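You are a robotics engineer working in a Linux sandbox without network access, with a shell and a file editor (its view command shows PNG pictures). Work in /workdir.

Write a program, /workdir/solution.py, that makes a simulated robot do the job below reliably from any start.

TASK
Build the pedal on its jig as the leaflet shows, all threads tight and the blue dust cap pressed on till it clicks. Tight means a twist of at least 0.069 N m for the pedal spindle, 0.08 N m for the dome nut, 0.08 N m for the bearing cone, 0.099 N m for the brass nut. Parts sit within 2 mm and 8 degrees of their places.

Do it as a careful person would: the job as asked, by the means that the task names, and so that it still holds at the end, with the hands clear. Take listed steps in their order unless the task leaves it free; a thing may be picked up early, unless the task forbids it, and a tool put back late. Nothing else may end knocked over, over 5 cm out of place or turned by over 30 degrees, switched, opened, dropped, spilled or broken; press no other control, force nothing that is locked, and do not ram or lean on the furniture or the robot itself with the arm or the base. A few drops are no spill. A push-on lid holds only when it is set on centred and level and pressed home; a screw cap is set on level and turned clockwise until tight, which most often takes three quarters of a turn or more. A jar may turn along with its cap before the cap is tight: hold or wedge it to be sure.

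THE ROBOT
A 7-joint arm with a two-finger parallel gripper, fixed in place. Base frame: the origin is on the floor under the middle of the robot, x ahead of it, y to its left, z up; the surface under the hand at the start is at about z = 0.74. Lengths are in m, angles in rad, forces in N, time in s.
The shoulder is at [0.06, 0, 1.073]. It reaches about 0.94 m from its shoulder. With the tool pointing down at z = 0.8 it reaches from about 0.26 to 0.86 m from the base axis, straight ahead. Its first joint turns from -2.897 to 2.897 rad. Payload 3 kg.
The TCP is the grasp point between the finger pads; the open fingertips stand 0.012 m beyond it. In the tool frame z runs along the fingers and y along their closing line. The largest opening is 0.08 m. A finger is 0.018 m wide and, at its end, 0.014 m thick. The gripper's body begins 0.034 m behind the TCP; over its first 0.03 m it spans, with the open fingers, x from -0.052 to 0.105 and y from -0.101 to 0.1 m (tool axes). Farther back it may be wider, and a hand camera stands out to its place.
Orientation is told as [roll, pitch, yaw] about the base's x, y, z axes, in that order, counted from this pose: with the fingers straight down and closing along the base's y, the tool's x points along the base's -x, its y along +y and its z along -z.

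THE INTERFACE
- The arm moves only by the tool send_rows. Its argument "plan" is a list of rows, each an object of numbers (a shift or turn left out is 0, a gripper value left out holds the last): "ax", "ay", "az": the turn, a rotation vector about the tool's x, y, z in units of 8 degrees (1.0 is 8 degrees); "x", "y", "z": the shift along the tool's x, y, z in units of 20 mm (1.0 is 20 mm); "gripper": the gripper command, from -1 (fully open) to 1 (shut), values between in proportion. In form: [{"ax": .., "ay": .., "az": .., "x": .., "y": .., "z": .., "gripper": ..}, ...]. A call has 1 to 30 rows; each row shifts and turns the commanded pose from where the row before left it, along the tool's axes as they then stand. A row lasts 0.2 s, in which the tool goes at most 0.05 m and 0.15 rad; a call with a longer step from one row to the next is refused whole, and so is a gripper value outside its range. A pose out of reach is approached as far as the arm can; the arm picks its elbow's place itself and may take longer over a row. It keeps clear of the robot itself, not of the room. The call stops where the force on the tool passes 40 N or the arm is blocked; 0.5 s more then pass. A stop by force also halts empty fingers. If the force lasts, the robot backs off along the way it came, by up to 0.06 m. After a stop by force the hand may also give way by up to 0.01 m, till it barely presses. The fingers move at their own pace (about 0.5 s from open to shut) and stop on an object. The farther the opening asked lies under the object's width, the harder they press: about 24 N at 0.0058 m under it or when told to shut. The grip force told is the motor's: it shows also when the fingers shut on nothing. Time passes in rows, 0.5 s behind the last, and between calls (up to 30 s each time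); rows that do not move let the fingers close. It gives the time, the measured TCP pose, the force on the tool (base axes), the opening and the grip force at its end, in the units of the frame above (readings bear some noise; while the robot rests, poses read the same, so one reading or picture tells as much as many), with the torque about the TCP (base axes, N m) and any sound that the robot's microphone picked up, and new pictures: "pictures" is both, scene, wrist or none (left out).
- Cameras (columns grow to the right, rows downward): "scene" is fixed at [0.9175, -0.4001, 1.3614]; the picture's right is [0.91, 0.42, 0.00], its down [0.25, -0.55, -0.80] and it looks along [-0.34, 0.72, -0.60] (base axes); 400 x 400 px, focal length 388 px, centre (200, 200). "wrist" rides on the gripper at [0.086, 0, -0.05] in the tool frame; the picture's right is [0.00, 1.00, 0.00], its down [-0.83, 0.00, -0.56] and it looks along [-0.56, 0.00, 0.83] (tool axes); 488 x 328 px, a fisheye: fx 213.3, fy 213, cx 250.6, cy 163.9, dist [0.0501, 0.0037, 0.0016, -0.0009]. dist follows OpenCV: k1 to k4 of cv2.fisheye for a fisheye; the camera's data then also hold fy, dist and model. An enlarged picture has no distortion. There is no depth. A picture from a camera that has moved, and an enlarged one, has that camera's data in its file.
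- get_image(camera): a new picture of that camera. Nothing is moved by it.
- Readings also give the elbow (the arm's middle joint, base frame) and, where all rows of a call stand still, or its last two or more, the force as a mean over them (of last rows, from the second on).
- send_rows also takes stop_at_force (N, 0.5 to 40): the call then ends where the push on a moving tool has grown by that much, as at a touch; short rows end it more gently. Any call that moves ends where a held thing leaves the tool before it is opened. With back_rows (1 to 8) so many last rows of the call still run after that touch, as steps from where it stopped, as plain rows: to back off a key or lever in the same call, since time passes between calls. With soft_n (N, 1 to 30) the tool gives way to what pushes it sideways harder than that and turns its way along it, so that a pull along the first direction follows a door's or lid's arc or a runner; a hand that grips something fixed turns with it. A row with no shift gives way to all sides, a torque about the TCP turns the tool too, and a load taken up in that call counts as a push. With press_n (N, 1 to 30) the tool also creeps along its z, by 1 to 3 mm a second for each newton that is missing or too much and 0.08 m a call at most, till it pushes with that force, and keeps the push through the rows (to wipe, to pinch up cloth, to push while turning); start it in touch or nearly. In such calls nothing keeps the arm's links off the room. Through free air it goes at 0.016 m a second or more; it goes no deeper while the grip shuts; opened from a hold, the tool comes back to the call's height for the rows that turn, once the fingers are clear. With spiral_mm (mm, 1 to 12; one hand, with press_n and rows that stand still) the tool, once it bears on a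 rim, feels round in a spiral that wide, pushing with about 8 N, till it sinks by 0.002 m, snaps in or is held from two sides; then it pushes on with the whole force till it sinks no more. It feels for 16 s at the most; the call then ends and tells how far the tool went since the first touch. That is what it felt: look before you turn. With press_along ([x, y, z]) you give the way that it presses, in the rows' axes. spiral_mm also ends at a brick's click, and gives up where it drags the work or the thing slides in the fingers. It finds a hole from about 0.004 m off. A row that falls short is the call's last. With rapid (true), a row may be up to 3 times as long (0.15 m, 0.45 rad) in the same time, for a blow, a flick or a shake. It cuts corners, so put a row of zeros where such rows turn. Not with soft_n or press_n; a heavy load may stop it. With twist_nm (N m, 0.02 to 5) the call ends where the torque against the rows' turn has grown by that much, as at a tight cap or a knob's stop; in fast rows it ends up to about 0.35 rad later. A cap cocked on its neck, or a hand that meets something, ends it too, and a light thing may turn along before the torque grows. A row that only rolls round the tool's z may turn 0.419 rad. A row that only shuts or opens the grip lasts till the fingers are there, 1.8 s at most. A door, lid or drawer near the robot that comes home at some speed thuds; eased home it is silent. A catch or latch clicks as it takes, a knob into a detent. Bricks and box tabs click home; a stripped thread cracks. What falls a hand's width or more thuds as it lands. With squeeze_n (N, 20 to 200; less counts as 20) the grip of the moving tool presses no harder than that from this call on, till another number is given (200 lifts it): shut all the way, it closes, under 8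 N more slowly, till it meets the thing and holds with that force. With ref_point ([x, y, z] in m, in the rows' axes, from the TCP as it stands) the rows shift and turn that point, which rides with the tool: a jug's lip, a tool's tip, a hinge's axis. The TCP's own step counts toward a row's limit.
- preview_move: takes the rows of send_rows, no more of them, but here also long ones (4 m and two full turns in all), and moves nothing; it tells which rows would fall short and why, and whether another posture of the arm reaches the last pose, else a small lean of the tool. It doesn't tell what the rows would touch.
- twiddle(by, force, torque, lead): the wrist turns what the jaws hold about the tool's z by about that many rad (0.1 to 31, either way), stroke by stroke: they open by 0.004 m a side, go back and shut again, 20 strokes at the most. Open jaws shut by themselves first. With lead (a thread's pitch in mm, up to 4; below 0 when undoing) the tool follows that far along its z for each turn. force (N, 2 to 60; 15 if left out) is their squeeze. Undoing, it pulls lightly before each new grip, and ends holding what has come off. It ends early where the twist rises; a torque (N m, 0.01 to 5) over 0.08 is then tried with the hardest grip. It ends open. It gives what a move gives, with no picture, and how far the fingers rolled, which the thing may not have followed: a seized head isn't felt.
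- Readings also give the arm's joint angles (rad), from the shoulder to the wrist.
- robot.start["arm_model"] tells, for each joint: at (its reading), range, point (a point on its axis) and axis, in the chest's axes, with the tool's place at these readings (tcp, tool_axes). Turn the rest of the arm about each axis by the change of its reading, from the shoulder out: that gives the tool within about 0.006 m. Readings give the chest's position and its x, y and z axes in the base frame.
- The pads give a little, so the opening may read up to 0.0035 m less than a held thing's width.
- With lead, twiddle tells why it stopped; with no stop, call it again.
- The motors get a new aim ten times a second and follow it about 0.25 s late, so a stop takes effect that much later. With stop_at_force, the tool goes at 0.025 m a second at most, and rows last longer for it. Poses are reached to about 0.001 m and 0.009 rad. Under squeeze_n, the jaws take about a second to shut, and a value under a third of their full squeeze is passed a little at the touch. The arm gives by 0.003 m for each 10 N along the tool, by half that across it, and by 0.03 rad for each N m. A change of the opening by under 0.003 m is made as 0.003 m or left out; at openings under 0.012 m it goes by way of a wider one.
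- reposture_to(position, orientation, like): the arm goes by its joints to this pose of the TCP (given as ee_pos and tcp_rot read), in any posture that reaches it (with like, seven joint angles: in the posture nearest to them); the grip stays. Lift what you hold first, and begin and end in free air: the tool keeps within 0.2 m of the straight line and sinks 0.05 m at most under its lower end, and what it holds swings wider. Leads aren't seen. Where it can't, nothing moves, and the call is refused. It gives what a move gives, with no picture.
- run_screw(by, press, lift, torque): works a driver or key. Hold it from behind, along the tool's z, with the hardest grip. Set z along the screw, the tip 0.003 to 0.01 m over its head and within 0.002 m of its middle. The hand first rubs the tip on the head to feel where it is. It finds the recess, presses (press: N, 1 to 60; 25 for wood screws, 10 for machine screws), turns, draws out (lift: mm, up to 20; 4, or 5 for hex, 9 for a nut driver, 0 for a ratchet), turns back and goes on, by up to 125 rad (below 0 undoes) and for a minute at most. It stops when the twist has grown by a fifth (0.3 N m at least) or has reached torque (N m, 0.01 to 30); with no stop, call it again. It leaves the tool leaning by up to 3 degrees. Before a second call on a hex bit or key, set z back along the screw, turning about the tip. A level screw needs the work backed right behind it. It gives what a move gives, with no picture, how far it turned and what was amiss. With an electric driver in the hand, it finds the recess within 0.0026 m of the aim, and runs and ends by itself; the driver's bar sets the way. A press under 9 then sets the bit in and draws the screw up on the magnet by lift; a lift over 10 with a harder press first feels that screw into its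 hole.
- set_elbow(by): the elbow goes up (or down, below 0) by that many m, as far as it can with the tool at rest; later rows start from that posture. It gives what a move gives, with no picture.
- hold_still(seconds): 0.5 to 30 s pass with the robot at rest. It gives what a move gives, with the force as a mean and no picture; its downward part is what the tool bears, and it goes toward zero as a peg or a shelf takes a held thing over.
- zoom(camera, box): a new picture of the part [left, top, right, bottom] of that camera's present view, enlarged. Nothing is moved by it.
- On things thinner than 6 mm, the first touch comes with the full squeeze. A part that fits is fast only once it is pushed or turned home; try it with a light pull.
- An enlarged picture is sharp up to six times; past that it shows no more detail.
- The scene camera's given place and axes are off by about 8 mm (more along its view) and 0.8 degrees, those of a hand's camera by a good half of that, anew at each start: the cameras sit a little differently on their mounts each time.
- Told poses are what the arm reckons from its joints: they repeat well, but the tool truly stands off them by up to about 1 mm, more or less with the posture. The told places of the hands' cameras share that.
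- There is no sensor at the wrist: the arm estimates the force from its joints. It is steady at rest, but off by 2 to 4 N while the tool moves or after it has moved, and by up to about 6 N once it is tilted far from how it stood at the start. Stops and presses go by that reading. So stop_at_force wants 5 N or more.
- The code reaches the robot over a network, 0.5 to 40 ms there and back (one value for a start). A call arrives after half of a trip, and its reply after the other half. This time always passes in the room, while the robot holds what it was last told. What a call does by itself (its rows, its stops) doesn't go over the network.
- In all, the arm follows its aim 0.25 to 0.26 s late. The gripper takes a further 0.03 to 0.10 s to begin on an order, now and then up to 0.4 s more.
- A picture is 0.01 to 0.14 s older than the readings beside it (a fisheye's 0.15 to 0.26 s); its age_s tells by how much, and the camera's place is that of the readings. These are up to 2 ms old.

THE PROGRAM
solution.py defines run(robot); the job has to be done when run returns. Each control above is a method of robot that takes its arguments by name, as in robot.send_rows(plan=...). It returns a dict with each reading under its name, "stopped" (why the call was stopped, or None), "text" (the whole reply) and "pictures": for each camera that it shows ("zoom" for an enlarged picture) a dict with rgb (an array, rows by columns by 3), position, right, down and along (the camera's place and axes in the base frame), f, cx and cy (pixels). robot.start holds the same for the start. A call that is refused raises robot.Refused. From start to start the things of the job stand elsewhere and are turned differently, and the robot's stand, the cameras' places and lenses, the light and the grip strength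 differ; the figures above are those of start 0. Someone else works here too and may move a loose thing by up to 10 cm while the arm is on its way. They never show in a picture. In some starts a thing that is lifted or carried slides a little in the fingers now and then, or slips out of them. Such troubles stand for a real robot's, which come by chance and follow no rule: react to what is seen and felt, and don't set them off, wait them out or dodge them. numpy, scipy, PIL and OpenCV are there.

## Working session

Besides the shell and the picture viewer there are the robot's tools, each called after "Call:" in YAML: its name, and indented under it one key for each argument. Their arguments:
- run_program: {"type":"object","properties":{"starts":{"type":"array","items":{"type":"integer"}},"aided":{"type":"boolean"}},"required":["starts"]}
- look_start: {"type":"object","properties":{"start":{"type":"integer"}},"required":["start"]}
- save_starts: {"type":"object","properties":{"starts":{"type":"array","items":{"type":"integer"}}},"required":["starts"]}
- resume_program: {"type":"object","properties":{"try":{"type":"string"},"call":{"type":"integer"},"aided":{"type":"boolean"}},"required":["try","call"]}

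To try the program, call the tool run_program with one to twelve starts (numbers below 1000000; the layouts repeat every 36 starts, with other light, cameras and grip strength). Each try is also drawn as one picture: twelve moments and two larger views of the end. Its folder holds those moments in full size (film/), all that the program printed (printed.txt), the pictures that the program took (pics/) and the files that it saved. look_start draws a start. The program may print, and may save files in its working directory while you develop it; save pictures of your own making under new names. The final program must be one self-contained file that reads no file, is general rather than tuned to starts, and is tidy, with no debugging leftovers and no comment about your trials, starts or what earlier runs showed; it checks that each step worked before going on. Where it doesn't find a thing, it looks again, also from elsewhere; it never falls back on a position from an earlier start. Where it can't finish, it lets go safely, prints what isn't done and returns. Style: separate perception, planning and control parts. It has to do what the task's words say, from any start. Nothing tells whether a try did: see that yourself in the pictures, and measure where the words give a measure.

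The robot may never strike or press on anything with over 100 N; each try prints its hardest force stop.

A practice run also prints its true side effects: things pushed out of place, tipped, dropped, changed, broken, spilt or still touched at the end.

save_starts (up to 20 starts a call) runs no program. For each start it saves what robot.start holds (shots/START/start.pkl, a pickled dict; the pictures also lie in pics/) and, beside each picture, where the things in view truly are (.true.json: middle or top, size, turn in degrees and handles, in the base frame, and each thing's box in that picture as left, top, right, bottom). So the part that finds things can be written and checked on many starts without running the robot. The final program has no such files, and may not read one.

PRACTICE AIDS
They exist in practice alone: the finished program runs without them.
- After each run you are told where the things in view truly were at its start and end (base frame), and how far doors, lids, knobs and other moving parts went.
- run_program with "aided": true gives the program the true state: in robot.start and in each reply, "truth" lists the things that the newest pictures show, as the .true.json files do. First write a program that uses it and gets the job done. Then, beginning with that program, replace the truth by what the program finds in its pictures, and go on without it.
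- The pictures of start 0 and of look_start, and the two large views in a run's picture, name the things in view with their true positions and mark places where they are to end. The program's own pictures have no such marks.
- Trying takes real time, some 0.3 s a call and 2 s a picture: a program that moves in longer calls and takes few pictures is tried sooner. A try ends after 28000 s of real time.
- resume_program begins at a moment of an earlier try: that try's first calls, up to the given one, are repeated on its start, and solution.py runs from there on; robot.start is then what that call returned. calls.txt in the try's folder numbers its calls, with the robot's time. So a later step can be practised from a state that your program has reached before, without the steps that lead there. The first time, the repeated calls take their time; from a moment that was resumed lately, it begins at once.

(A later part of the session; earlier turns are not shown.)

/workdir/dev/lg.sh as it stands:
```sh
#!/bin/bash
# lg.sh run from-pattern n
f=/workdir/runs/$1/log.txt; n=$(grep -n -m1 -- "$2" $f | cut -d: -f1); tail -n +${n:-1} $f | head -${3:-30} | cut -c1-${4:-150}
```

Call:
run_program:
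  starts: [75,77,73,84,91,86,42,44,52,76,79,45]

```text
start 75: the program ran to its end; ended at 850 s after 462 calls; force stops 8, the hardest at 68 N; side effects: none; picture: runs/032_start75/film.png
truly, at the start (base frame, m): red seal ring middle [0.378, 0.577, 0.766], turned -53.0 degrees; ball cage middle [0.415, 0.529, 0.764], turned -53.0 degrees; ball cage middle [0.451, 0.481, 0.764], turned -53.0 degrees; rod plate middle [0.344, 0.672, 0.783], turned 28.0 degrees; pedal barrel middle [0.579, 0.604, 0.785], turned -53.0 degrees; rubber block middle [0.636, 0.351, 0.785], turned -121.0 degrees; amber reflector middle [0.738, 0.422, 0.779], turned -45.0 degrees; rubber block middle [0.724, 0.169, 0.775], turned -150.0 degrees; amber reflector middle [0.779, 0.381, 0.779], turned -45.0 degrees; cup plate middle [0.456, 0.56, 0.767], turned -53.0 degrees; pedal spindle middle [0.527, 0.671, 0.816], turned -53.0 degrees; bearing cone middle [0.695, 0.379, 0.766], turned -45.0 degrees; blue dust cap middle [0.719, 0.559, 0.754], turned 53.0 degrees
truly, at the end (base frame, m): ball cage middle [0.451, 0.481, 0.764], turned -53.0 degrees; rod plate middle [0.647, 0.492, 0.843], turned -47.0 degrees; pedal barrel middle [0.647, 0.492, 0.842], turned -17.0 degrees; rubber block middle [0.671, 0.468, 0.842], turned -38.0 degrees; amber reflector middle [0.738, 0.422, 0.779], turned -45.0 degrees; rubber block middle [0.625, 0.516, 0.842], turned 133.0 degrees; amber reflector middle [0.779, 0.381, 0.779], turned -45.0 degrees; cup plate middle [0.456, 0.56, 0.767], turned -53.0 degrees; cone washer middle [0.737, 0.338, 0.763], turned -45.0 degrees; pedal spindle middle [0.647, 0.491, 0.839], turned 83.0 degrees; dome nut middle [0.538, 0.337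, 0.746], turned 136.0 degrees; dome nut middle [0.596, 0.31, 0.746], turned 164.0 degrees; bearing cone middle [0.695, 0.379, 0.766], turned -45.0 degrees; brass nut middle [0.778, 0.297, 0.763], turned -45.0 degrees; blue dust cap middle [0.524, 0.422, 0.754], turned -56.0 degrees; rubber parts board middle [0.765, 0.367, 0.753], turned -45.0 degrees
Stopped: stopped in row 16: the force on the tool passed its limit at 68 N (the readings are from after the stop); the commanded pose is now the measured one.
Not done: reflector, reflector, cup plate, dome nut, dome nut, cage, cone, washer, brass nut, cap.

start 77: the program ran to its end; ended at 2260 s after 1488 calls; force stops 6, the hardest at 66 N; side effects: none; picture: runs/032_start77/film.png
truly, at the start (base frame, m): red seal ring middle [0.331, 0.496, 0.766], turned -48.0 degrees; ball cage middle [0.371, 0.451, 0.764], turned -48.0 degrees; ball cage middle [0.411, 0.407, 0.764], turned -48.0 degrees; rod plate middle [0.717, 0.524, 0.75], turned 116.0 degrees; pedal barrel middle [0.529, 0.539, 0.785], turned -48.0 degrees; rubber block middle [0.557, 0.358, 0.775], turned 3.0 degrees; amber reflector middle [0.737, 0.318, 0.779], turned -49.0 degrees; rubber block middle [0.626, 0.167, 0.753], turned 151.0 degrees; amber reflector middle [0.775, 0.274, 0.779], turned -49.0 degrees; cup plate middle [0.41, 0.486, 0.767], turned -48.0 degrees; cone washer middle [0.73, 0.234, 0.763], turned -49.0 degrees; pedal spindle middle [0.473, 0.602, 0.816], turned -48.0 degrees; dome nut middle [0.815, 0.146, 0.746], turned -164.0 degrees; bearing cone middle [0.692, 0.278, 0.766], turned -49.0 degrees; brass nut middle [0.768, 0.191, 0.763], turned -49.0 degrees; blue dust cap middle [0.614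, 0.291, 0.755], turned -130.0 degrees
truly, at the end (base frame, m): rod plate middle [0.647, 0.42, 0.843], turned 134.0 degrees; pedal barrel middle [0.647, 0.421, 0.842], turned -13.0 degrees; rubber block middle [0.67, 0.396, 0.842], turned -52.0 degrees; amber reflector middle [0.676, 0.389, 0.846], turned -52.0 degrees; rubber block middle [0.624, 0.444, 0.842], turned 135.0 degrees; cup plate middle [0.647, 0.421, 0.88], turned -47.0 degrees; dome nut middle [0.668, 0.399, 0.886], turned 64.0 degrees; dome nut middle [0.626, 0.442, 0.886], turned 166.0 degrees; blue dust cap middle [0.647, 0.421, 0.894], turned -119.0 degrees; rubber parts board middle [0.757, 0.261, 0.753], turned -50.0 degrees; steel parts board middle [0.442, 0.514, 0.754], turned -48.0 degrees; pedal leaflet middle [0.882, 0.58, 0.873], turned -40.0 degrees
The pedal is built.

start 73: the program ran to its end; ended at 810 s after 447 calls; force stops 8, the hardest at 66 N; side effects: none; picture: runs/032_start73/film.png
truly, at the start (base frame, m): red seal ring middle [0.406, 0.461, 0.766], turned -42.0 degrees; ball cage middle [0.45, 0.421, 0.764], turned -42.0 degrees; ball cage middle [0.495, 0.38, 0.764], turned -42.0 degrees; rod plate middle [0.366, 0.552, 0.783], turned -155.0 degrees; pedal barrel middle [0.598, 0.524, 0.785], turned -42.0 degrees; rubber block middle [0.52, 0.22, 0.775], turned -30.0 degrees; amber reflector middle [0.741, 0.274, 0.779], turned -45.0 degrees; rubber block middle [0.542, 0.31, 0.754], turned 45.0 degrees; amber reflector middle [0.782, 0.233, 0.779], turned -45.0 degrees; cup plate middle [0.485, 0.459, 0.767], turned -42.0 degrees; cone washer middle [0.739, 0.191, 0.763], turned -45.0 degrees; pedal spindle middle [0.535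, 0.581, 0.816], turned -42.0 degrees; dome nut middle [0.808, 0.252, 0.756], turned -102.0 degrees; dome nut middle [0.534, 0.264, 0.746], turned -10.0 degrees; bearing cone middle [0.698, 0.232, 0.766], turned -45.0 degrees; brass nut middle [0.78, 0.149, 0.763], turned -45.0 degrees
truly, at the end (base frame, m): ball cage middle [0.495, 0.38, 0.764], turned -42.0 degrees; rod plate middle [0.647, 0.35, 0.843], turned 133.0 degrees; pedal barrel middle [0.647, 0.35, 0.842], turned -2.0 degrees; rubber block middle [0.67, 0.326, 0.842], turned -46.0 degrees; amber reflector middle [0.741, 0.274, 0.779], turned -45.0 degrees; rubber block middle [0.624, 0.374, 0.842], turned 133.0 degrees; amber reflector middle [0.782, 0.233, 0.779], turned -45.0 degrees; cup plate middle [0.485, 0.459, 0.767], turned -42.0 degrees; cone washer middle [0.739, 0.191, 0.763], turned -45.0 degrees; pedal spindle middle [0.647, 0.35, 0.839], turned 68.0 degrees; dome nut middle [0.808, 0.252, 0.756], turned -102.0 degrees; dome nut middle [0.534, 0.264, 0.746], turned -10.0 degrees; bearing cone middle [0.698, 0.232, 0.766], turned -45.0 degrees; brass nut middle [0.78, 0.149, 0.763], turned -45.0 degrees; blue dust cap middle [0.662, 0.085, 0.754], turned -29.0 degrees; rubber parts board middle [0.768, 0.219, 0.753], turned -45.0 degrees
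Stopped: stopped in row 16: the force on the tool passed its limit at 60 N (the readings are from after the stop); the commanded pose is now the measured one.
Not done: reflector, reflector, cup plate, dome nut, dome nut, cage, cone, washer, brass nut, cap.

start 84: the program ran to its end; ended at 877 s after 527 calls; force stops 8, the hardest at 70 N; side effects: none; picture: runs/032_start84/film.png
truly, at the start (base frame, m): red seal ring middle [0.39, 0.271, 0.766], turned -40.0 degrees; ball cage middle [0.436, 0.232, 0.764], turned -40.0 degrees; ball cage middle [0.482, 0.193, 0.764], turned -40.0 degrees; rod plate middle [0.539, 0.505, 0.783], turned 131.0 degrees; pedal barrel middle [0.58, 0.341, 0.785], turned -40.0 degrees; rubber block middle [0.644, 0.115, 0.775], turned -133.0 degrees; amber reflector middle [0.74, 0.115, 0.779], turned -45.0 degrees; rubber block middle [0.725, 0.274, 0.775], turned -45.0 degrees; amber reflector middle [0.781, 0.074, 0.779], turned -45.0 degrees; cup plate middle [0.47, 0.272, 0.767], turned -40.0 degrees; cone washer middle [0.739, 0.032, 0.763], turned -45.0 degrees; pedal spindle middle [0.516, 0.396, 0.816], turned -40.0 degrees; bearing cone middle [0.698, 0.073, 0.766], turned -45.0 degrees; brass nut middle [0.78, -0.009, 0.763], turned -45.0 degrees; blue dust cap middle [0.757, 0.235, 0.754], turned -22.0 degrees; steel parts board middle [0.497, 0.304, 0.754], turned -40.0 degrees
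truly, at the end (base frame, m): ball cage middle [0.482, 0.193, 0.764], turned -40.0 degrees; rod plate middle [0.647, 0.209, 0.843], turned 134.0 degrees; pedal barrel middle [0.647, 0.209, 0.842], turned -122.0 degrees; rubber block middle [0.67, 0.185, 0.842], turned -54.0 degrees; amber reflector middle [0.74, 0.115, 0.779], turned -45.0 degrees; rubber block middle [0.624, 0.233, 0.842], turned 134.0 degrees; amber reflector middle [0.781, 0.074, 0.779], turned -45.0 degrees; cup plate middle [0.47, 0.272, 0.767], turned -40.0 degrees; cone washer middle [0.739, 0.032, 0.763], turned -45.0 degrees; pedal spindle middle [0.647, 0.209, 0.839], turned 68.0 degrees; dome nut middle [0.936, 0.091, 0.746], turned 45.0 degrees; dome nut middle [0.364, 0.379, 0.746], turned -9.0 degrees; bearing cone middle [0.698, 0.073, 0.766], turned -45.0 degrees; brass nut middle [0.78, -0.009, 0.763], turned -45.0 degrees; blue dust cap middle [0.757, 0.235, 0.754], turned -22.0 degrees; rubber parts board middle [0.767, 0.06, 0.753], turned -45.0 degrees
Stopped: stopped in row 16: the force on the tool passed its limit at 70 N (the readings are from after the stop); the commanded pose is now the measured one.
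Not done: reflector, reflector, cup plate, dome nut, dome nut, cage, cone, washer, brass nut, cap.

start 91: the program ran to its end; ended at 591 s after 362 calls; force stops 0; side effects: none; picture: runs/032_start91/film.png
truly, at the start (base frame, m): red seal ring middle [0.311, 0.481, 0.766], turned -45.0 degrees; ball cage middle [0.354, 0.439, 0.764], turned -45.0 degrees; ball cage middle [0.396, 0.396, 0.764], turned -45.0 degrees; rod plate middle [0.507, 0.325, 0.785], turned -143.0 degrees; pedal barrel middle [0.507, 0.535, 0.785], turned -45.0 degrees; rubber block middle [0.574, 0.252, 0.775], turned -36.0 degrees; amber reflector middle [0.672, 0.242, 0.779], turned -45.0 degrees; rubber block middle [0.623, 0.485, 0.775], turned -142.0 degrees; amber reflector middle [0.713, 0.201, 0.779], turned -45.0 degrees; cup plate middle [0.391, 0.476, 0.767], turned -45.0 degrees; pedal spindle middle [0.447, 0.595, 0.816], turned -45.0 degrees; dome nut middle [0.606, 0.063, 0.746], turned 91.0 degrees; bearing cone middle [0.629, 0.199, 0.766], turned -45.0 degrees; brass nut middle [0.712, 0.118, 0.763], turned -45.0 degrees; blue dust cap middle [0.48, 0.207, 0.754], turned -84.0 degrees; rubber parts board middle [0.699, 0.187, 0.753], turned -45.0 degrees
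truly, at the end (base frame, m): ball cage middle [0.396, 0.396, 0.764], turned -45.0 degrees; rod plate middle [0.576, 0.351, 0.843], turned -47.0 degrees; pedal barrel middle [0.577, 0.35, 0.842], turned -2.0 degrees; rubber block middle [0.599, 0.326, 0.842], turned -53.0 degrees; amber reflector middle [0.675, 0.245, 0.786], turned -1.0 degrees; rubber block middle [0.554, 0.374, 0.842], turned 133.0 degrees; amber reflector middle [0.733, 0.244, 0.784], turned -1.0 degrees; cup plate middle [0.391, 0.476, 0.767], turned -45.0 degrees; cone washer middle [0.729, 0.184, 0.767], turned -2.0 degrees; pedal spindle middle [0.576, 0.35, 0.839], turned 42.0 degrees; dome nut middle [0.871, 0.31, 0.746], turned 155.0 degrees; dome nut middle [0.606, 0.063, 0.746], turned 91.0 degrees; bearing cone middle [0.672, 0.185, 0.772], turned 3.0 degrees; brass nut middle [0.787, 0.184, 0.766], turned 0.0 degrees; blue dust cap middle [0.48, 0.207, 0.754], turned -84.0 degrees; rubber parts board middle [0.73, 0.225, 0.758], turned -1.0 degrees
Stopped: there is no way for the arm.
Not done: reflector, reflector, cup plate, dome nut, dome nut, cage, cone, washer, brass nut, cap.

start 86: the program ran to its end; ended at 776 s after 451 calls; force stops 8, the hardest at 62 N; side effects: none; picture: runs/032_start86/film.png
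truly, at the start (base frame, m): red seal ring middle [0.378, 0.442, 0.766], turned -75.0 degrees; ball cage middle [0.394, 0.384, 0.764], turned -75.0 degrees; ball cage middle [0.409, 0.325, 0.764], turned -75.0 degrees; rod plate middle [0.516, 0.544, 0.783], turned -139.0 degrees; pedal barrel middle [0.574, 0.39, 0.785], turned -75.0 degrees; rubber block middle [0.692, 0.375, 0.775], turned -21.0 degrees; amber reflector middle [0.729, 0.197, 0.779], turned -45.0 degrees; rubber block middle [0.726, -0.061, 0.775], turned -59.0 degrees; amber reflector middle [0.77, 0.156, 0.779], turned -45.0 degrees; cup plate middle [0.444, 0.397, 0.767], turned -75.0 degrees; pedal spindle middle [0.552, 0.472, 0.816], turned -75.0 degrees; bearing cone middle [0.687, 0.154, 0.766], turned -45.0 degrees; blue dust cap middle [0.605, 0.245, 0.754], turned -3.0 degrees
truly, at the end (base frame, m): ball cage middle [0.409, 0.326, 0.764], turned -75.0 degrees; rod plate middle [0.647, 0.279, 0.843], turned 136.0 degrees; pedal barrel middle [0.647, 0.279, 0.842], turned -10.0 degrees; rubber block middle [0.623, 0.302, 0.842], turned 136.0 degrees; amber reflector middle [0.729, 0.197, 0.779], turned -45.0 degrees; rubber block middle [0.67, 0.256, 0.842], turned -48.0 degrees; amber reflector middle [0.77, 0.156, 0.779], turned -45.0 degrees; cup plate middle [0.444, 0.397, 0.767], turned -75.0 degrees; cone washer middle [0.728, 0.113, 0.763], turned -45.0 degrees; pedal spindle middle [0.647, 0.279, 0.839], turned 21.0 degrees; dome nut middle [0.918, 0.182, 0.746], turned -104.0 degrees; dome nut middle [0.737, 0.325, 0.746], turned -140.0 degrees; bearing cone middle [0.687, 0.154, 0.766], turned -45.0 degrees; brass nut middle [0.769, 0.072, 0.763], turned -45.0 degrees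; blue dust cap middle [0.605, 0.245, 0.754], turned -3.0 degrees; rubber parts board middle [0.756, 0.142, 0.753], turned -45.0 degrees
Stopped: stopped in row 15: the force on the tool passed its limit at 48 N (the readings are from after the stop); the commanded pose is now the measured one.
Not done: reflector, reflector, cup plate, dome nut, dome nut, cage, cone, washer, brass nut, cap.

start 42: the program ran to its end; ended at 1026 s after 591 calls; force stops 8, the hardest at 61 N; side effects: none; picture: runs/032_start42/film.png
truly, at the start (base frame, m): red seal ring middle [0.335, 0.396, 0.766], turned -55.0 degrees; ball cage middle [0.369, 0.347, 0.764], turned -55.0 degrees; ball cage middle [0.404, 0.298, 0.764], turned -55.0 degrees; rod plate middle [0.604, 0.213, 0.784], turned -180.0 degrees; pedal barrel middle [0.537, 0.414, 0.785], turned -55.0 degrees; rubber block middle [0.695, 0.355, 0.775], turned 122.0 degrees; amber reflector middle [0.731, 0.194, 0.779], turned -43.0 degrees; rubber block middle [0.626, 0.12, 0.785], turned -166.0 degrees; amber reflector middle [0.773, 0.155, 0.779], turned -43.0 degrees; cup plate middle [0.412, 0.376, 0.767], turned -55.0 degrees; cone washer middle [0.733, 0.111, 0.763], turned -43.0 degrees; pedal spindle middle [0.488, 0.484, 0.816], turned -55.0 degrees; bearing cone middle [0.69, 0.15, 0.766], turned -43.0 degrees; blue dust cap middle [0.879, 0.277, 0.754], turned -108.0 degrees; steel parts board middle [0.446, 0.4, 0.754], turned -55.0 degrees
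truly, at the end (base frame, m): ball cage middle [0.404, 0.298, 0.764], turned -55.0 degrees; rod plate middle [0.647, 0.28, 0.843], turned 133.0 degrees; pedal barrel middle [0.647, 0.279, 0.842], turned -12.0 degrees; rubber block middle [0.625, 0.304, 0.842], turned 133.0 degrees; amber reflector middle [0.731, 0.194, 0.779], turned 138.0 degrees; rubber block middle [0.67, 0.256, 0.842], turned -47.0 degrees; amber reflector middle [0.773, 0.155, 0.779], turned -43.0 degrees; cup plate middle [0.412, 0.376, 0.767], turned -55.0 degrees; cone washer middle [0.733, 0.111, 0.763], turned -43.0 degrees; pedal spindle middle [0.647, 0.279, 0.838], turned 45.0 degrees; dome nut middle [0.718, -0.046, 0.746], turned 146.0 degrees; dome nut middle [0.478, 0.251, 0.746], turned 151.0 degrees; bearing cone middle [0.69, 0.15, 0.766], turned -43.0 degrees; brass nut middle [0.775, 0.072, 0.763], turned -43.0 degrees; blue dust cap middle [0.49, 0.181, 0.754], turned 132.0 degrees; rubber parts board middle [0.76, 0.14, 0.753], turned -43.0 degrees
Stopped: stopped in row 15: the force on the tool passed its limit at 53 N (the readings are from after the stop); the commanded pose is now the measured one.
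Not done: reflector, reflector, cup plate, dome nut, dome nut, cage, cone, washer, brass nut, cap.

start 44: the program ran to its end; ended at 952 s after 558 calls; force stops 0; side effects: none; picture: runs/032_start44/film.png
truly, at the start (base frame, m): red seal ring middle [0.411, 0.363, 0.766], turned -49.0 degrees; ball cage middle [0.45, 0.318, 0.764], turned -49.0 degrees; ball cage middle [0.489, 0.272, 0.764], turned -49.0 degrees; rod plate middle [0.607, 0.224, 0.75], turned 116.0 degrees; pedal barrel middle [0.609, 0.403, 0.785], turned -49.0 degrees; rubber block middle [0.644, 0.091, 0.775], turned 67.0 degrees; amber reflector middle [0.827, 0.175, 0.779], turned -43.0 degrees; rubber block middle [0.64, 0.174, 0.775], turned 63.0 degrees; amber reflector middle [0.87, 0.136, 0.779], turned -43.0 degrees; cup plate middle [0.489, 0.352, 0.767], turned -49.0 degrees; cone washer middle [0.829, 0.092, 0.763], turned -43.0 degrees; pedal spindle middle [0.554, 0.467, 0.816], turned -49.0 degrees; dome nut middle [0.741, 0.396, 0.746], turned 114.0 degrees; dome nut middle [0.809, 0.288, 0.746], turned -11.0 degrees; bearing cone middle [0.786, 0.132, 0.766], turned -43.0 degrees; brass nut middle [0.871, 0.053, 0.763], turned -43.0 degrees
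truly, at the end (base frame, m): red seal ring middle [0.718, 0.279, 0.798], turned -43.0 degrees; ball cage middle [0.489, 0.272, 0.764], turned -49.0 degrees; rod plate middle [0.718, 0.28, 0.843], turned -46.0 degrees; pedal barrel middle [0.718, 0.279, 0.842], turned -140.0 degrees; rubber block middle [0.74, 0.255, 0.842], turned -55.0 degrees; amber reflector middle [0.828, 0.174, 0.779], turned -29.0 degrees; rubber block middle [0.695, 0.303, 0.842], turned 134.0 degrees; amber reflector middle [0.878, 0.144, 0.779], turned -32.0 degrees; cup plate middle [0.489, 0.352, 0.767], turned -49.0 degrees; cone washer middle [0.847, 0.094, 0.763], turned -32.0 degrees; pedal spindle middle [0.718, 0.279, 0.838], turned 51.0 degrees; dome nut middle [0.741, 0.396, 0.746], turned 114.0 degrees; bearing cone middle [0.796, 0.124, 0.766], turned -32.0 degrees; brass nut middle [0.896, 0.063, 0.763], turned -30.0 degrees; blue dust cap middle [0.729, 0.008, 0.754], turned 3.0 degrees; rubber parts board middle [0.867, 0.127, 0.753], turned -32.0 degrees
Stopped: there is no way for the arm.
Not done: reflector, reflector, cup plate, dome nut, dome nut, cage, cone, washer, brass nut, cap.

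start 52: the program ran to its end; ended at 806 s after 466 calls; force stops 8, the hardest at 63 N; side effects: none; picture: runs/032_start52/film.png
truly, at the start (base frame, m): red seal ring middle [0.388, 0.313, 0.766], turned -26.0 degrees; ball cage middle [0.442, 0.287, 0.764], turned -26.0 degrees; ball cage middle [0.496, 0.26, 0.764], turned -26.0 degrees; rod plate middle [0.568, 0.196, 0.783], turned -52.0 degrees; pedal barrel middle [0.555, 0.427, 0.785], turned -26.0 degrees; rubber block middle [0.86, -0.018, 0.775], turned 96.0 degrees; amber reflector middle [0.778, 0.175, 0.779], turned -49.0 degrees; rubber block middle [0.704, -0.028, 0.775], turned -131.0 degrees; amber reflector middle [0.816, 0.131, 0.779], turned -49.0 degrees; cup plate middle [0.465, 0.333, 0.767], turned -26.0 degrees; cone washer middle [0.771, 0.092, 0.763], turned -49.0 degrees; pedal spindle middle [0.479, 0.464, 0.816], turned -26.0 degrees; dome nut middle [0.642, 0.066, 0.745], turned -19.0 degrees; bearing cone middle [0.733, 0.135, 0.766], turned -49.0 degrees; brass nut middle [0.809, 0.048, 0.763], turned -49.0 degrees; blue dust cap middle [0.535, 0.143, 0.754], turned 20.0 degrees
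truly, at the end (base frame, m): ball cage middle [0.496, 0.26, 0.764], turned -26.0 degrees; rod plate middle [0.683, 0.244, 0.843], turned -47.0 degrees; pedal barrel middle [0.683, 0.244, 0.842], turned -143.0 degrees; rubber block middle [0.706, 0.22, 0.842], turned -38.0 degrees; amber reflector middle [0.778, 0.175, 0.779], turned -49.0 degrees; rubber block middle [0.66, 0.268, 0.842], turned 133.0 degrees; amber reflector middle [0.816, 0.131, 0.779], turned -49.0 degrees; cup plate middle [0.465, 0.333, 0.767], turned -26.0 degrees; cone washer middle [0.771, 0.092, 0.763], turned -49.0 degrees; pedal spindle middle [0.682, 0.244, 0.838], turned 74.0 degrees; dome nut middle [0.684, 0.012, 0.746], turned -109.0 degrees; dome nut middle [0.625, 0.358, 0.746], turned 122.0 degrees; bearing cone middle [0.733, 0.135, 0.766], turned -49.0 degrees; brass nut middle [0.809, 0.048, 0.763], turned -49.0 degrees; blue dust cap middle [0.535, 0.143, 0.754], turned 20.0 degrees; rubber parts board middle [0.801, 0.118, 0.753], turned -49.0 degrees
Stopped: stopped in row 17: the force on the tool passed its limit at 57 N (the readings are from after the stop); the commanded pose is now the measured one.
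Not done: reflector, reflector, cup plate, dome nut, dome nut, cage, cone, washer, brass nut, cap.

start 76: the program ran to its end; ended at 152 s after 98 calls; force stops 0; side effects: pedal reflector is still touched; picture: runs/032_start76/film.png
truly, at the start (base frame, m): red seal ring middle [0.324, 0.487, 0.766], turned -54.0 degrees; ball cage middle [0.359, 0.438, 0.764], turned -54.0 degrees; ball cage middle [0.394, 0.39, 0.764], turned -54.0 degrees; rod plate middle [0.581, 0.458, 0.792], turned 132.0 degrees; pedal barrel middle [0.525, 0.509, 0.785], turned -54.0 degrees; rubber block middle [0.493, 0.249, 0.775], turned -96.0 degrees; amber reflector middle [0.693, 0.28, 0.779], turned -45.0 degrees; rubber block middle [0.573, 0.317, 0.775], turned -158.0 degrees; amber reflector middle [0.734, 0.239, 0.779], turned -45.0 degrees; cup plate middle [0.401, 0.469, 0.767], turned -54.0 degrees; cone washer middle [0.691, 0.196, 0.763], turned -45.0 degrees; pedal spindle middle [0.476, 0.578, 0.816], turned -54.0 degrees; dome nut middle [0.699, 0.427, 0.746], turned -173.0 degrees; bearing cone middle [0.65, 0.237, 0.766], turned -45.0 degrees; brass nut middle [0.732, 0.155, 0.763], turned -45.0 degrees; blue dust cap middle [0.647, 0.471, 0.754], turned -2.0 degrees
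truly, at the end (base frame, m): red seal ring middle [0.324, 0.487, 0.766], turned -54.0 degrees; ball cage middle [0.359, 0.438, 0.764], turned -54.0 degrees; ball cage middle [0.394, 0.39, 0.764], turned -54.0 degrees; rod plate middle [0.581, 0.458, 0.792], turned 132.0 degrees; pedal barrel middle [0.525, 0.509, 0.785], turned -54.0 degrees; rubber block middle [0.493, 0.249, 0.775], turned -96.0 degrees; amber reflector middle [0.691, 0.281, 0.909], turned -39.0 degrees; rubber block middle [0.573, 0.317, 0.775], turned -158.0 degrees; amber reflector middle [0.733, 0.242, 0.779], turned -42.0 degrees; cup plate middle [0.401, 0.469, 0.767], turned -54.0 degrees; cone washer middle [0.694, 0.197, 0.763], turned -41.0 degrees; pedal spindle middle [0.476, 0.578, 0.816], turned -54.0 degrees; dome nut middle [0.484, 0.343, 0.746], turned 99.0 degrees; dome nut middle [0.634, 0.393, 0.756], turned -42.0 degrees; bearing cone middle [0.65, 0.237, 0.766], turned -43.0 degrees; brass nut middle [0.735, 0.158, 0.763], turned -42.0 degrees
Stopped: there is no way for the arm.
Stopped: there is no way for the arm.
Not done: spindle, seal, cage, rod plate, barrel, block, block, reflector, reflector, cup plate, dome nut, dome nut, cage, cone, washer, brass nut, cap.

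start 79: the program ran to its end; ended at 888 s after 500 calls; force stops 8, the hardest at 55 N; side effects: none; picture: runs/032_start79/film.png
truly, at the start (base frame, m): red seal ring middle [0.809, 0.336, 0.766], turned 180.0 degrees; ball cage middle [0.749, 0.336, 0.764], turned 180.0 degrees; ball cage middle [0.689, 0.337, 0.764], turned 180.0 degrees; rod plate middle [0.87, 0.178, 0.784], turned -55.0 degrees; pedal barrel middle [0.709, 0.161, 0.785], turned 180.0 degrees; rubber block middle [0.493, 0.371, 0.775], turned -127.0 degrees; amber reflector middle [0.416, 0.245, 0.779], turned -179.0 degrees; rubber block middle [0.382, -0.015, 0.775], turned -64.0 degrees; amber reflector middle [0.358, 0.244, 0.779], turned -179.0 degrees; cup plate middle [0.749, 0.284, 0.767], turned 180.0 degrees; cone washer middle [0.357, 0.304, 0.763], turned -179.0 degrees; pedal spindle middle [0.794, 0.16, 0.816], turned 180.0 degrees; dome nut middle [0.276, 0.224, 0.756], turned -61.0 degrees; bearing cone middle [0.415, 0.305, 0.766], turned -179.0 degrees; brass nut middle [0.299, 0.303, 0.763], turned -179.0 degrees; blue dust cap middle [0.554, 0.399, 0.754], turned -106.0 degrees
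truly, at the end (base frame, m): ball cage middle [0.689, 0.337, 0.764], turned 180.0 degrees; rod plate middle [0.54, 0.245, 0.843], turned -1.0 degrees; pedal barrel middle [0.54, 0.245, 0.842], turned 117.0 degrees; rubber block middle [0.507, 0.245, 0.842], turned 176.0 degrees; amber reflector middle [0.416, 0.245, 0.779], turned 180.0 degrees; rubber block middle [0.574, 0.244, 0.842], turned -1.0 degrees; amber reflector middle [0.358, 0.244, 0.779], turned -179.0 degrees; cup plate middle [0.749, 0.284, 0.767], turned 180.0 degrees; cone washer middle [0.357, 0.304, 0.763], turned -179.0 degrees; pedal spindle middle [0.54, 0.245, 0.839], turned -179.0 degrees; dome nut middle [0.517, 0.316, 0.745], turned 121.0 degrees; dome nut middle [0.276, 0.224, 0.756], turned -61.0 degrees; bearing cone middle [0.415, 0.305, 0.766], turned -179.0 degrees; brass nut middle [0.299, 0.303, 0.763], turned -179.0 degrees; blue dust cap middle [0.554, 0.399, 0.754], turned -106.0 degrees; rubber parts board middle [0.357, 0.264, 0.753], turned -179.0 degrees
Stopped: stopped in row 16: the force on the tool passed its limit at 54 N (the readings are from after the stop); the commanded pose is now the measured one.
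Not done: reflector, reflector, cup plate, dome nut, dome nut, cage, cone, washer, brass nut, cap.

start 45: the program ran to its end; ended at 1000 s after 591 calls; force stops 8, the hardest at 63 N; side effects: none; picture: runs/032_start45/film.png
truly, at the start (base frame, m): red seal ring middle [0.286, 0.471, 0.766], turned -54.0 degrees; ball cage middle [0.321, 0.423, 0.764], turned -54.0 degrees; ball cage middle [0.357, 0.374, 0.764], turned -54.0 degrees; rod plate middle [0.411, 0.489, 0.8], turned -54.0 degrees; pedal barrel middle [0.487, 0.495, 0.785], turned -54.0 degrees; rubber block middle [0.476, 0.266, 0.775], turned -22.0 degrees; amber reflector middle [0.655, 0.248, 0.779], turned -47.0 degrees; rubber block middle [0.507, 0.14, 0.753], turned -49.0 degrees; amber reflector middle [0.694, 0.206, 0.779], turned -47.0 degrees; cup plate middle [0.363, 0.453, 0.767], turned -54.0 degrees; cone washer middle [0.651, 0.164, 0.763], turned -47.0 degrees; pedal spindle middle [0.436, 0.563, 0.816], turned -54.0 degrees; dome nut middle [0.462, 0.337, 0.746], turned 36.0 degrees; dome nut middle [0.589, 0.418, 0.746], turned -115.0 degrees; bearing cone middle [0.611, 0.206, 0.766], turned -47.0 degrees; brass nut middle [0.691, 0.122, 0.763], turned -47.0 degrees
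truly, at the end (base frame, m): ball cage middle [0.357, 0.374, 0.764], turned -54.0 degrees; rod plate middle [0.576, 0.35, 0.843], turned -43.0 degrees; pedal barrel middle [0.576, 0.35, 0.842], turned 17.0 degrees; rubber block middle [0.552, 0.373, 0.842], turned 136.0 degrees; amber reflector middle [0.655, 0.248, 0.779], turned -47.0 degrees; rubber block middle [0.6, 0.327, 0.842], turned -43.0 degrees; amber reflector middle [0.694, 0.206, 0.779], turned -47.0 degrees; cup plate middle [0.363, 0.453, 0.767], turned -54.0 degrees; cone washer middle [0.651, 0.164, 0.763], turned -47.0 degrees; pedal spindle middle [0.576, 0.35, 0.839], turned 19.0 degrees; dome nut middle [0.462, 0.337, 0.746], turned 36.0 degrees; dome nut middle [0.605, 0.463, 0.746], turned -50.0 degrees; bearing cone middle [0.611, 0.206, 0.766], turned -47.0 degrees; brass nut middle [0.691, 0.122, 0.763], turned -47.0 degrees; blue dust cap middle [0.683, 0.026, 0.754], turned -147.0 degrees; rubber parts board middle [0.68, 0.192, 0.753], turned -47.0 degrees
Stopped: stopped in row 17: the force on the tool passed its limit at 58 N (the readings are from after the stop); the commanded pose is now the measured one.
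Not done: reflector, reflector, cup plate, dome nut, dome nut, cage, cone, washer, brass nut, cap.
```

```bash
cd /workdir; dev/lg.sh 032_start73 'STEP 7' 16 200; echo; dev/lg.sh 032_start91 'STEP 7' 22 200; echo; dev/lg.sh 032_start76 'plan sweep' 20 200; tail -12 runs/032_start73/calls.txt
```

```text
 653 368 == STEP 7 reflector real 909 cpu 53
 661 371  look #45 reflector s0.72 FREE (120.5 12.7 9.0 y-3.2 t0.6) moved 1.5 0.4s
 668 374  look #46 reflector s0.72 FREE (120.4 12.7 9.4 y176.4 t0.1) moved 1.3 0.6s
 668 374  plan fitting reflector c2.7 w16 pad[0 4] pick f176 l0 o26 > f179 l0 z128 o26 0.7s
 672 377  conf #47 s0.85 alone 0.77/87 flat (120.3 12.6 9.5 y-0.9 t0.1) d [-0.1 -0.   0.2]
 675 378   * send_rows z90.2 F [-3.0, -3.2, 2.1] o25.8 stopped in row 13: the force on the tool passed its limit at 58 N (the readings are from after the stop); the 
 676 379  align 2 [-5.4 -8.6  0.9] 98.8deg
 676 379 TROUBLE stopped in row 13: the force on the tool passed its limit at 58 N (the readings are from after the stop); the commanded pose is now the measured one o25.8 F0.1
 678 380 == STEP 7 reflector real 942 cpu 55
 683 383  look #48 reflector s0.67 flat (120.6 12.2 9.8 y-0.7 t0.1) moved 0.5 0.3s
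 683 383  plan fitting reflector c2.7 w16 pad[0 4] pick f179 l0 o26 > f179 l0 z128 o26 0.7s
 698 389  conf #49 s0.82 alone 0.68/87 flat (120.4 12.7 9.6 y-3.0 t0.1) d [ 0.3  0.5 -0.2]
 702 390   * send_rows z94.3 F [3.8, 4.2, 1.4] o26.0 stopped in row 16: the force on the tool passed its limit at 55 N (the readings are from after the stop); the 
 703 391  align 2 [ 5.4 17.2  4.4] 72.9deg
 703 391 TROUBLE stopped in row 16: the force on the tool passed its limit at 55 N (the readings are from after the stop); the commanded pose is now the measured one o26.0 F0.0
 705 392 == STEP 7 reflector real 976 cpu 57

 553 339 == STEP 7 reflector real 831 cpu 49
 558 342  look #44 reflector s0.83 flat (144.1 -9.5 10.3 y2.5 t0.0) moved 0.3 0.3s
 558 342  plan fitting reflector c2.7 w16 pad[0 4] pick f-177 l0 o26 > f-179 l0 z128 o26 0.7s
 562 345  conf #45 s0.90 alone 0.77/87 flat (143.9 -9.4 9.8 y2.3 t0.1) d [ 0.   0.2 -0.5]
 570 349  align 4 [-0.1 -0.1 -0.9] 49.2deg
 576 353 TROUBLE the reflector slipped out of the jaws o3.5 F17.2
 577 354 == STEP 7 reflector real 866 cpu 50
 577 354 TROUBLE there is no way for the arm o8.7 F0.0
 578 355 == STEP 7 reflector real 868 cpu 51
 578 355 TROUBLE there is no way for the arm o12.8 F0.1
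 579 356 == STEP 7 reflector real 869 cpu 51
 579 356 TROUBLE there is no way for the arm o16.8 F0.1
 581 357 == STEP 7 reflector real 871 cpu 51
 581 357 TROUBLE there is no way for the arm o20.9 F0.0
 582 358 == STEP 7 reflector real 873 cpu 52
 582 358 TROUBLE there is no way for the arm o24.9 F0.0
 583 359 == STEP 7 reflector real 874 cpu 52
 583 359 TROUBLE there is no way for the arm o28.7 F0.1
 585 360 == STEP 7 reflector real 876 cpu 53
 585 360 TROUBLE there is no way for the arm o32.8 F0.1
 590 362 END real 882 cpu 53 rss 255

 124  88  plan sweep dome nut c9.5 w4 pad[0 4] pick f89 l0 o14 > f45 l0 z11 o12 5.6s
 134  91  conf #9 s0.76 alone 0.79/92 flat (132.0 -17.7 9.8 y0.0 t0.2) d [-0.  -0.4  0.5]
 141  93  align 2 [-0.1  0.6  0.5] 5.4deg
 147  97  took o3.1/3.7 F20 off [-0.5  0.   0.7]
 147  97 TROUBLE there is no way for the arm o3.1 F19.9
 147  97 TROUBLE there is no way for the arm o3.1 F19.9
 147  97 TROUBLE there is no way for the arm o3.1 F19.9
 147  97 TROUBLE there is no way for the arm o3.1 F19.9
 147  97 TROUBLE there is no way for the arm o3.1 F19.9
 147  97 TROUBLE there is no way for the arm o3.1 F19.9
 147  97 TROUBLE there is no way for the arm o3.1 F19.9
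 147  97 TROUBLE there is no way for the arm o3.1 F19.9
 147  97 TROUBLE there is no way for the arm o3.1 F19.9
 152  98 END real 317 cpu 50 rss 277
436 787.9 s hold_still
437 788.6 s send_rows
438 792.3 s send_rows
439 793.4 s hold_still
440 793.4 s zoom
441 798.1 s send_rows
442 799.1 s hold_still
443 799.1 s zoom
444 802.9 s send_rows
445 804.0 s hold_still
446 805.1 s send_rows
447 809.9 s send_rows
```

```bash
cd /workdir; cat src/40_kin.py | sed -n 1,97p; grep -n "TROUBLE\|REFUSED\|== STEP" runs/032_start77/log.txt | cut -c1-150 | awk '{$1="";print}' | tail -62
```

```text
# ----------------------------------------------------------------------------------------------
# Planning
# ----------------------------------------------------------------------------------------------

DOWN = np.diag([-1.0, 1.0, -1.0])


def tool_axes(yaw, lean=0.0):
    """The tool's axes with the camera facing `yaw` and the fingers leaning that way by `lean`."""
    return rot(yaw * Z) @ rot(-lean * Y) @ DOWN


def facing(tool):
    """The heading in which the hand's camera looks."""
    return heading(np.cross(tool.R[:, 1], Z))


class Kinematics:
    def __init__(self, start):
        model = start['arm_model']
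        chest = Pose(start['chest position'], np.array(start['chest axes'], float).T)
        self.zero = np.array(model['at'], float)
        self.limits = np.array(model['range'], float)
        self.points = chest(np.array(model['point'], float))
        self.directions = unit(np.array(model['axis'], float)) @ chest.R.T
        self.tool = chest @ Pose(model['tcp'], Rotation.from_matrix(np.array(model['tool_axes']).T).as_matrix())
        self.shoulder = self.points[0]

    def chain(self, joints):
        """Point and direction of each joint's axis, and the tool's pose."""
        R, p = np.eye(3), np.zeros(3)
        points, axes = np.empty((7, 3)), np.empty((7, 3))
        for i, angle in enumerate(joints - self.zero):
            points[i], axes[i] = R @ self.points[i] + p, R @ self.directions[i]
            R = R @ rot(self.directions[i] * angle)
            p = points[i] - R @ self.points[i]
        return points, axes, Pose(p, R) @ self.tool

    def axes(self, joints):
        return self.chain(joints)[:2]

    def solve(self, target, seed, tidy=0.0, rounds=40):
        """Joint angles near the seed that reach the target, or None. `tidy` pulls the elbow upright."""
        q = np.array(seed, float)
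        low, high = self.limits[:, 0] + 0.06, self.limits[:, 1] - 0.06
        low[3] = max(low[3], 0.56)
        for i in range(rounds):
            points, axes, tool = self.chain(q)
            error = np.r_[target.p - tool.p, 0.3 * cv2.Rodrigues(target.R @ tool.R.T)[0].ravel()]
            pull = np.zeros(7)
            pull[2] = -tidy * q[2] if i < 10 else 0
            if error @ error < 1e-8 and abs(pull[2]) < 0.01:
                return q
            J = np.vstack([np.cross(axes, tool.p - points).T, 0.3 * axes.T])
            for _ in range(3):
                inverse = J.T @ np.linalg.inv(J @ J.T + 1e-4 * np.eye(6))
                step = inverse @ (error - J @ pull) + pull
                stuck = ((q <= low) & (step < 0)) | ((q >= high) & (step > 0))
                if not stuck.any():
                    break
                J[:, stuck], pull[stuck] = 0, 0
            q = np.clip(q + step * min(1, 0.5 / max(np.abs(step).max(), 1e-9)), low, high)
        return None

    def within_reach(self, target):
        """A quick test that is a little too generous."""
        flange = target.p - 0.207 * target.R[:, 2] - self.shoulder
        axial = flange @ target.R[:, 2]
        return math.hypot(axial, math.sqrt(max(flange @ flange - axial ** 2, 0)) - 0.088) < 0.7185

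    def posture(self, target):
        """An elbow-up posture for the target, or None."""
        if not self.within_reach(target):
            return None
        wrist = target.p - 0.207 * target.R[:, 2] - self.shoulder
        bearing, span = heading(wrist), np.clip(np.hypot(*wrist[:2]), 0.35, 0.8)
        lift, bend = np.interp(span, [0.4, 0.6, 0.8], [0.1, 0.55, 1.2]), np.interp(span, [0.4, 0.6, 0.8], [2.5, 1.9, 0.7])
        roll = wrap(bearing - facing(target) + 0.785) - 0.785
        for swing in (0.0, 0.8, -0.8):
            seed = np.clip([bearing - swing, lift, swing, bend, 0, math.pi - lift - bend, roll], *self.limits.T)
            q = self.solve(target, seed, 0.5 if swing == 0 else 0.0)
            if q is not None:
                return q
        return None

    def follow(self, joints, poses):
        """The postures in which the arm passes through the poses, or None if it cannot."""
        postures = []
        for pose in poses:
            q = self.solve(pose, joints, rounds=12)
            if q is None or np.abs(q - joints).max() > 0.7:
                return None
            postures.append(q)
            joints = q
        return postures


 113 96 REFUSED reposture_to it found no way there; nothing moved
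 162 124 TROUBLE the block lies otherwise than it seemed o38.4 F0.0
 378 261 == STEP 0 spindle real 576 cpu 52
 562 333 == STEP 1 seal real 781 cpu 57
 625 374 == STEP 2 cage real 865 cpu 63
 669 406 == STEP 3 rod plate real 918 cpu 66
 718 438 == STEP 4 barrel real 983 cpu 69
 763 468 == STEP 5 block real 1046 cpu 71
 814 501 == STEP 6 block real 1136 cpu 77
 877 544 == STEP 7 reflector real 1251 cpu 83
 890 552 TROUBLE stopped in row 14: the force on the tool passed its limit at 62 N (the readings are from after the stop); the commanded pose is n
 892 553 == STEP 7 reflector real 1271 cpu 85
 910 564 TROUBLE stopped in row 15: the force on the tool passed its limit at 49 N (the readings are from after the stop); the commanded pose is n
 912 565 == STEP 7 reflector real 1301 cpu 87
 926 573 TROUBLE stopped in row 15: the force on the tool passed its limit at 58 N (the readings are from after the stop); the commanded pose is n
 928 574 == STEP 7 reflector real 1329 cpu 88
 945 585 TROUBLE stopped in row 15: the force on the tool passed its limit at 57 N (the readings are from after the stop); the commanded pose is n
 947 586 == STEP 7 reflector real 1360 cpu 90
 961 594 TROUBLE stopped in row 15: the force on the tool passed its limit at 54 N (the readings are from after the stop); the commanded pose is n
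 962 595 == STEP 7 reflector real 1384 cpu 92
 976 603 TROUBLE stopped in row 15: the force on the tool passed its limit at 66 N (the readings are from after the stop); the commanded pose is n
 978 604 == STEP 7 reflector real 1407 cpu 93
 728 TROUBLE the reflector does not go onto its place o15.3 F18.5
 751 == STEP 7 reflector real 1677 cpu 104
 864 == STEP 8 reflector real 1858 cpu 117
 990 TROUBLE the reflector does not go onto its place o3.4 F19.8
 1004 == STEP 8 reflector real 2101 cpu 127
 1046 == STEP 9 cup plate real 2169 cpu 132
 1081 == STEP 10 dome nut real 2216 cpu 134
 1157 == STEP 11 dome nut real 2614 cpu 142
 1230 == STEP 12 cage real 3066 cpu 150
 1262 == STEP 13 cone real 3111 cpu 152
 1336 == STEP 14 washer real 3456 cpu 160
 1367 == STEP 15 brass nut real 3510 cpu 163
 1437 == STEP 16 cap real 3904 cpu 168
```

```bash
cd /workdir; for s in 75 73 84 91 86 42 44 52 79 45 76; do echo "--- $s"; n=$(grep -n -m1 'STEP 7' runs/032_start$s/log.txt | cut -d: -f1); head -${n:-1000} runs/032_start$s/log.txt | grep "TROUBLE\|REFUSED\|lower short\|heard\|short by" | cut -c1-120 | head -12; done
```

```text
--- 75
 138 100  lower short 3.2 [0.1, 0.9, 0.5] [ 0.51  1.01  0.31  1.02 -0.24  1.22 -2.54]
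 314 169 REFUSED reposture_to it found no way there; nothing moved
 539 312  lower short 34.2 [-1.5, 1.7, 1.7] [ 0.47  0.92  0.3   1.11 -0.25  1.13 -1.61]
 584 346  lower short 73.3 [-0.8, 2.7, 3.1] [ 0.84  0.82 -0.15  1.15  0.12  1.17  1.43]
--- 73
  89  79  lower short 2.3 [-2.0, -0.4, 2.4] [ 1.02  0.59 -0.    2.16 -1.06  1.1  -0.43]
 126 103  lower short 3.4 [0.4, -1.5, 1.4] [ 0.22  0.66  0.37  1.66 -0.29  0.87 -2.6 ]
--- 84
 201 144  lower short 3.3 [1.5, -1.0, -1.2] [ 0.19  0.47  0.16  1.94 -0.11  0.74 -2.9 ]
 381 215 TROUBLE the seal does not go onto its place o27.3 F16.6
 638 389  lower short 73.3 [-0.8, 1.9, 0.1] [-0.22  0.47  0.57  1.84 -0.33  0.92 -1.88]
 652 400  lower short 1.9 [-0.4, 1.8, -0.8] [-0.18  0.58  0.51  1.86 -0.4   0.81 -1.8 ]
--- 91
  88  75  lower short 3.4 [0.0, -0.3, -0.4] [ 0.2   0.5   0.42  1.94 -0.3   0.76 -2.52]
 276 154  lower short 1.7 [-0.7, -4.8, 2.2] [ 0.74  0.87  0.07  1.49 -0.77  1.4  -0.64]
--- 86
 137 100 TROUBLE the dome nut slipped out of the jaws o0.0 F18.8
 181 123  lower short 3.4 [-1.1, -1.1, 0.6] [-0.    0.6   0.5   1.81 -0.38  0.83 -2.64]
 582 346  lower short 1.3 [-1.3, -1.6, 1.4] [ 0.2   0.42  0.25  2.32 -0.24  0.42 -0.35]
--- 42
 196 131 REFUSED reposture_to it found no way there; nothing moved
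 392 246  lower short 3.6 [-1.5, 2.2, 1.1] [ 0.5   0.53 -0.06  1.82  0.04  0.78 -2.9 ]
 848 496  lower short 1.5 [-0.3, 1.4, 2.4] [ 0.84  0.52 -0.29  1.95 -0.46  0.66 -1.43]
--- 44
 359 223  lower short 3.3 [1.1, -0.6, 1.3] [ 0.05  0.78  0.45  1.49 -0.39  0.96 -2.7 ]
 543 291 TROUBLE the seal does not go onto its place o27.5 F12.7
 589 320 TROUBLE the seal does not go onto its place o27.5 F12.6
 789 456  lower short 1.7 [-1.5, -0.2, 0.7] [ 0.49  0.74 -0.12  1.49  0.11  0.93  0.6 ]
--- 52
  69  63 TROUBLE the dome nut is not where it was o79.9 F0.1
 143 116  lower short 3.2 [-0.6, -3.3, 1.7] [ 0.35  0.59  0.03  1.74 -0.02  0.82 -2.92]
 456 261  lower short 1.8 [0.9, -0.2, -2.9] [ 0.37  0.6   0.    1.73  0.    0.82 -0.42]
 559 328  lower short 3.7 [-4.2, 1.3, 2.3] [ 0.04  0.66  0.33  1.66 -0.26  0.85 -1.89]
 602 360  lower short 73.3 [-0.7, 0.4, 1.7] [ 0.46  0.45 -0.04  1.77  0.04  0.92  1.14]
--- 79
 203 136 TROUBLE the dome nut is not where it was o80.1 F0.1
 237 158  lower short 3.2 [0.2, -1.8, -1.2] [ 0.71  0.27 -0.23  2.26  0.09  0.61 -0.55]
 690 400  lower short 66.1 [0.4, -2.9, 0.2] [ 0.23  0.14  0.22  2.31 -0.33  0.48 -2.38]
--- 45
  86  73 TROUBLE the jaws missed the block o31.8 F0.1
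 148 110 TROUBLE the block is not where it was o80.1 F0.2
 227 163  lower short 3.8 [-1.5, -1.6, 1.5] [ 0.54  0.47  0.06  1.94 -0.04  0.73 -2.69]
 568 312  lower short 1.7 [0.0, -1.6, 0.6] [ 0.92  0.5  -0.35  1.93  0.25  0.75 -0.35]
 781 464  lower short 1.7 [-1.6, -0.5, 1.3] [ 0.43  0.49  0.12  1.91 -0.09  0.73 -1.76]
--- 76
 147  97 TROUBLE there is no way for the arm o3.1 F19.9
 147  97 TROUBLE there is no way for the arm o3.1 F19.9
 147  97 TROUBLE there is no way for the arm o3.1 F19.9
 147  97 TROUBLE there is no way for the arm o3.1 F19.9
 147  97 TROUBLE there is no way for the arm o3.1 F19.9
 147  97 TROUBLE there is no way for the arm o3.1 F19.9
 147  97 TROUBLE there is no way for the arm o3.1 F19.9
 147  97 TROUBLE there is no way for the arm o3.1 F19.9
 147  97 TROUBLE there is no way for the arm o3.1 F19.9
```

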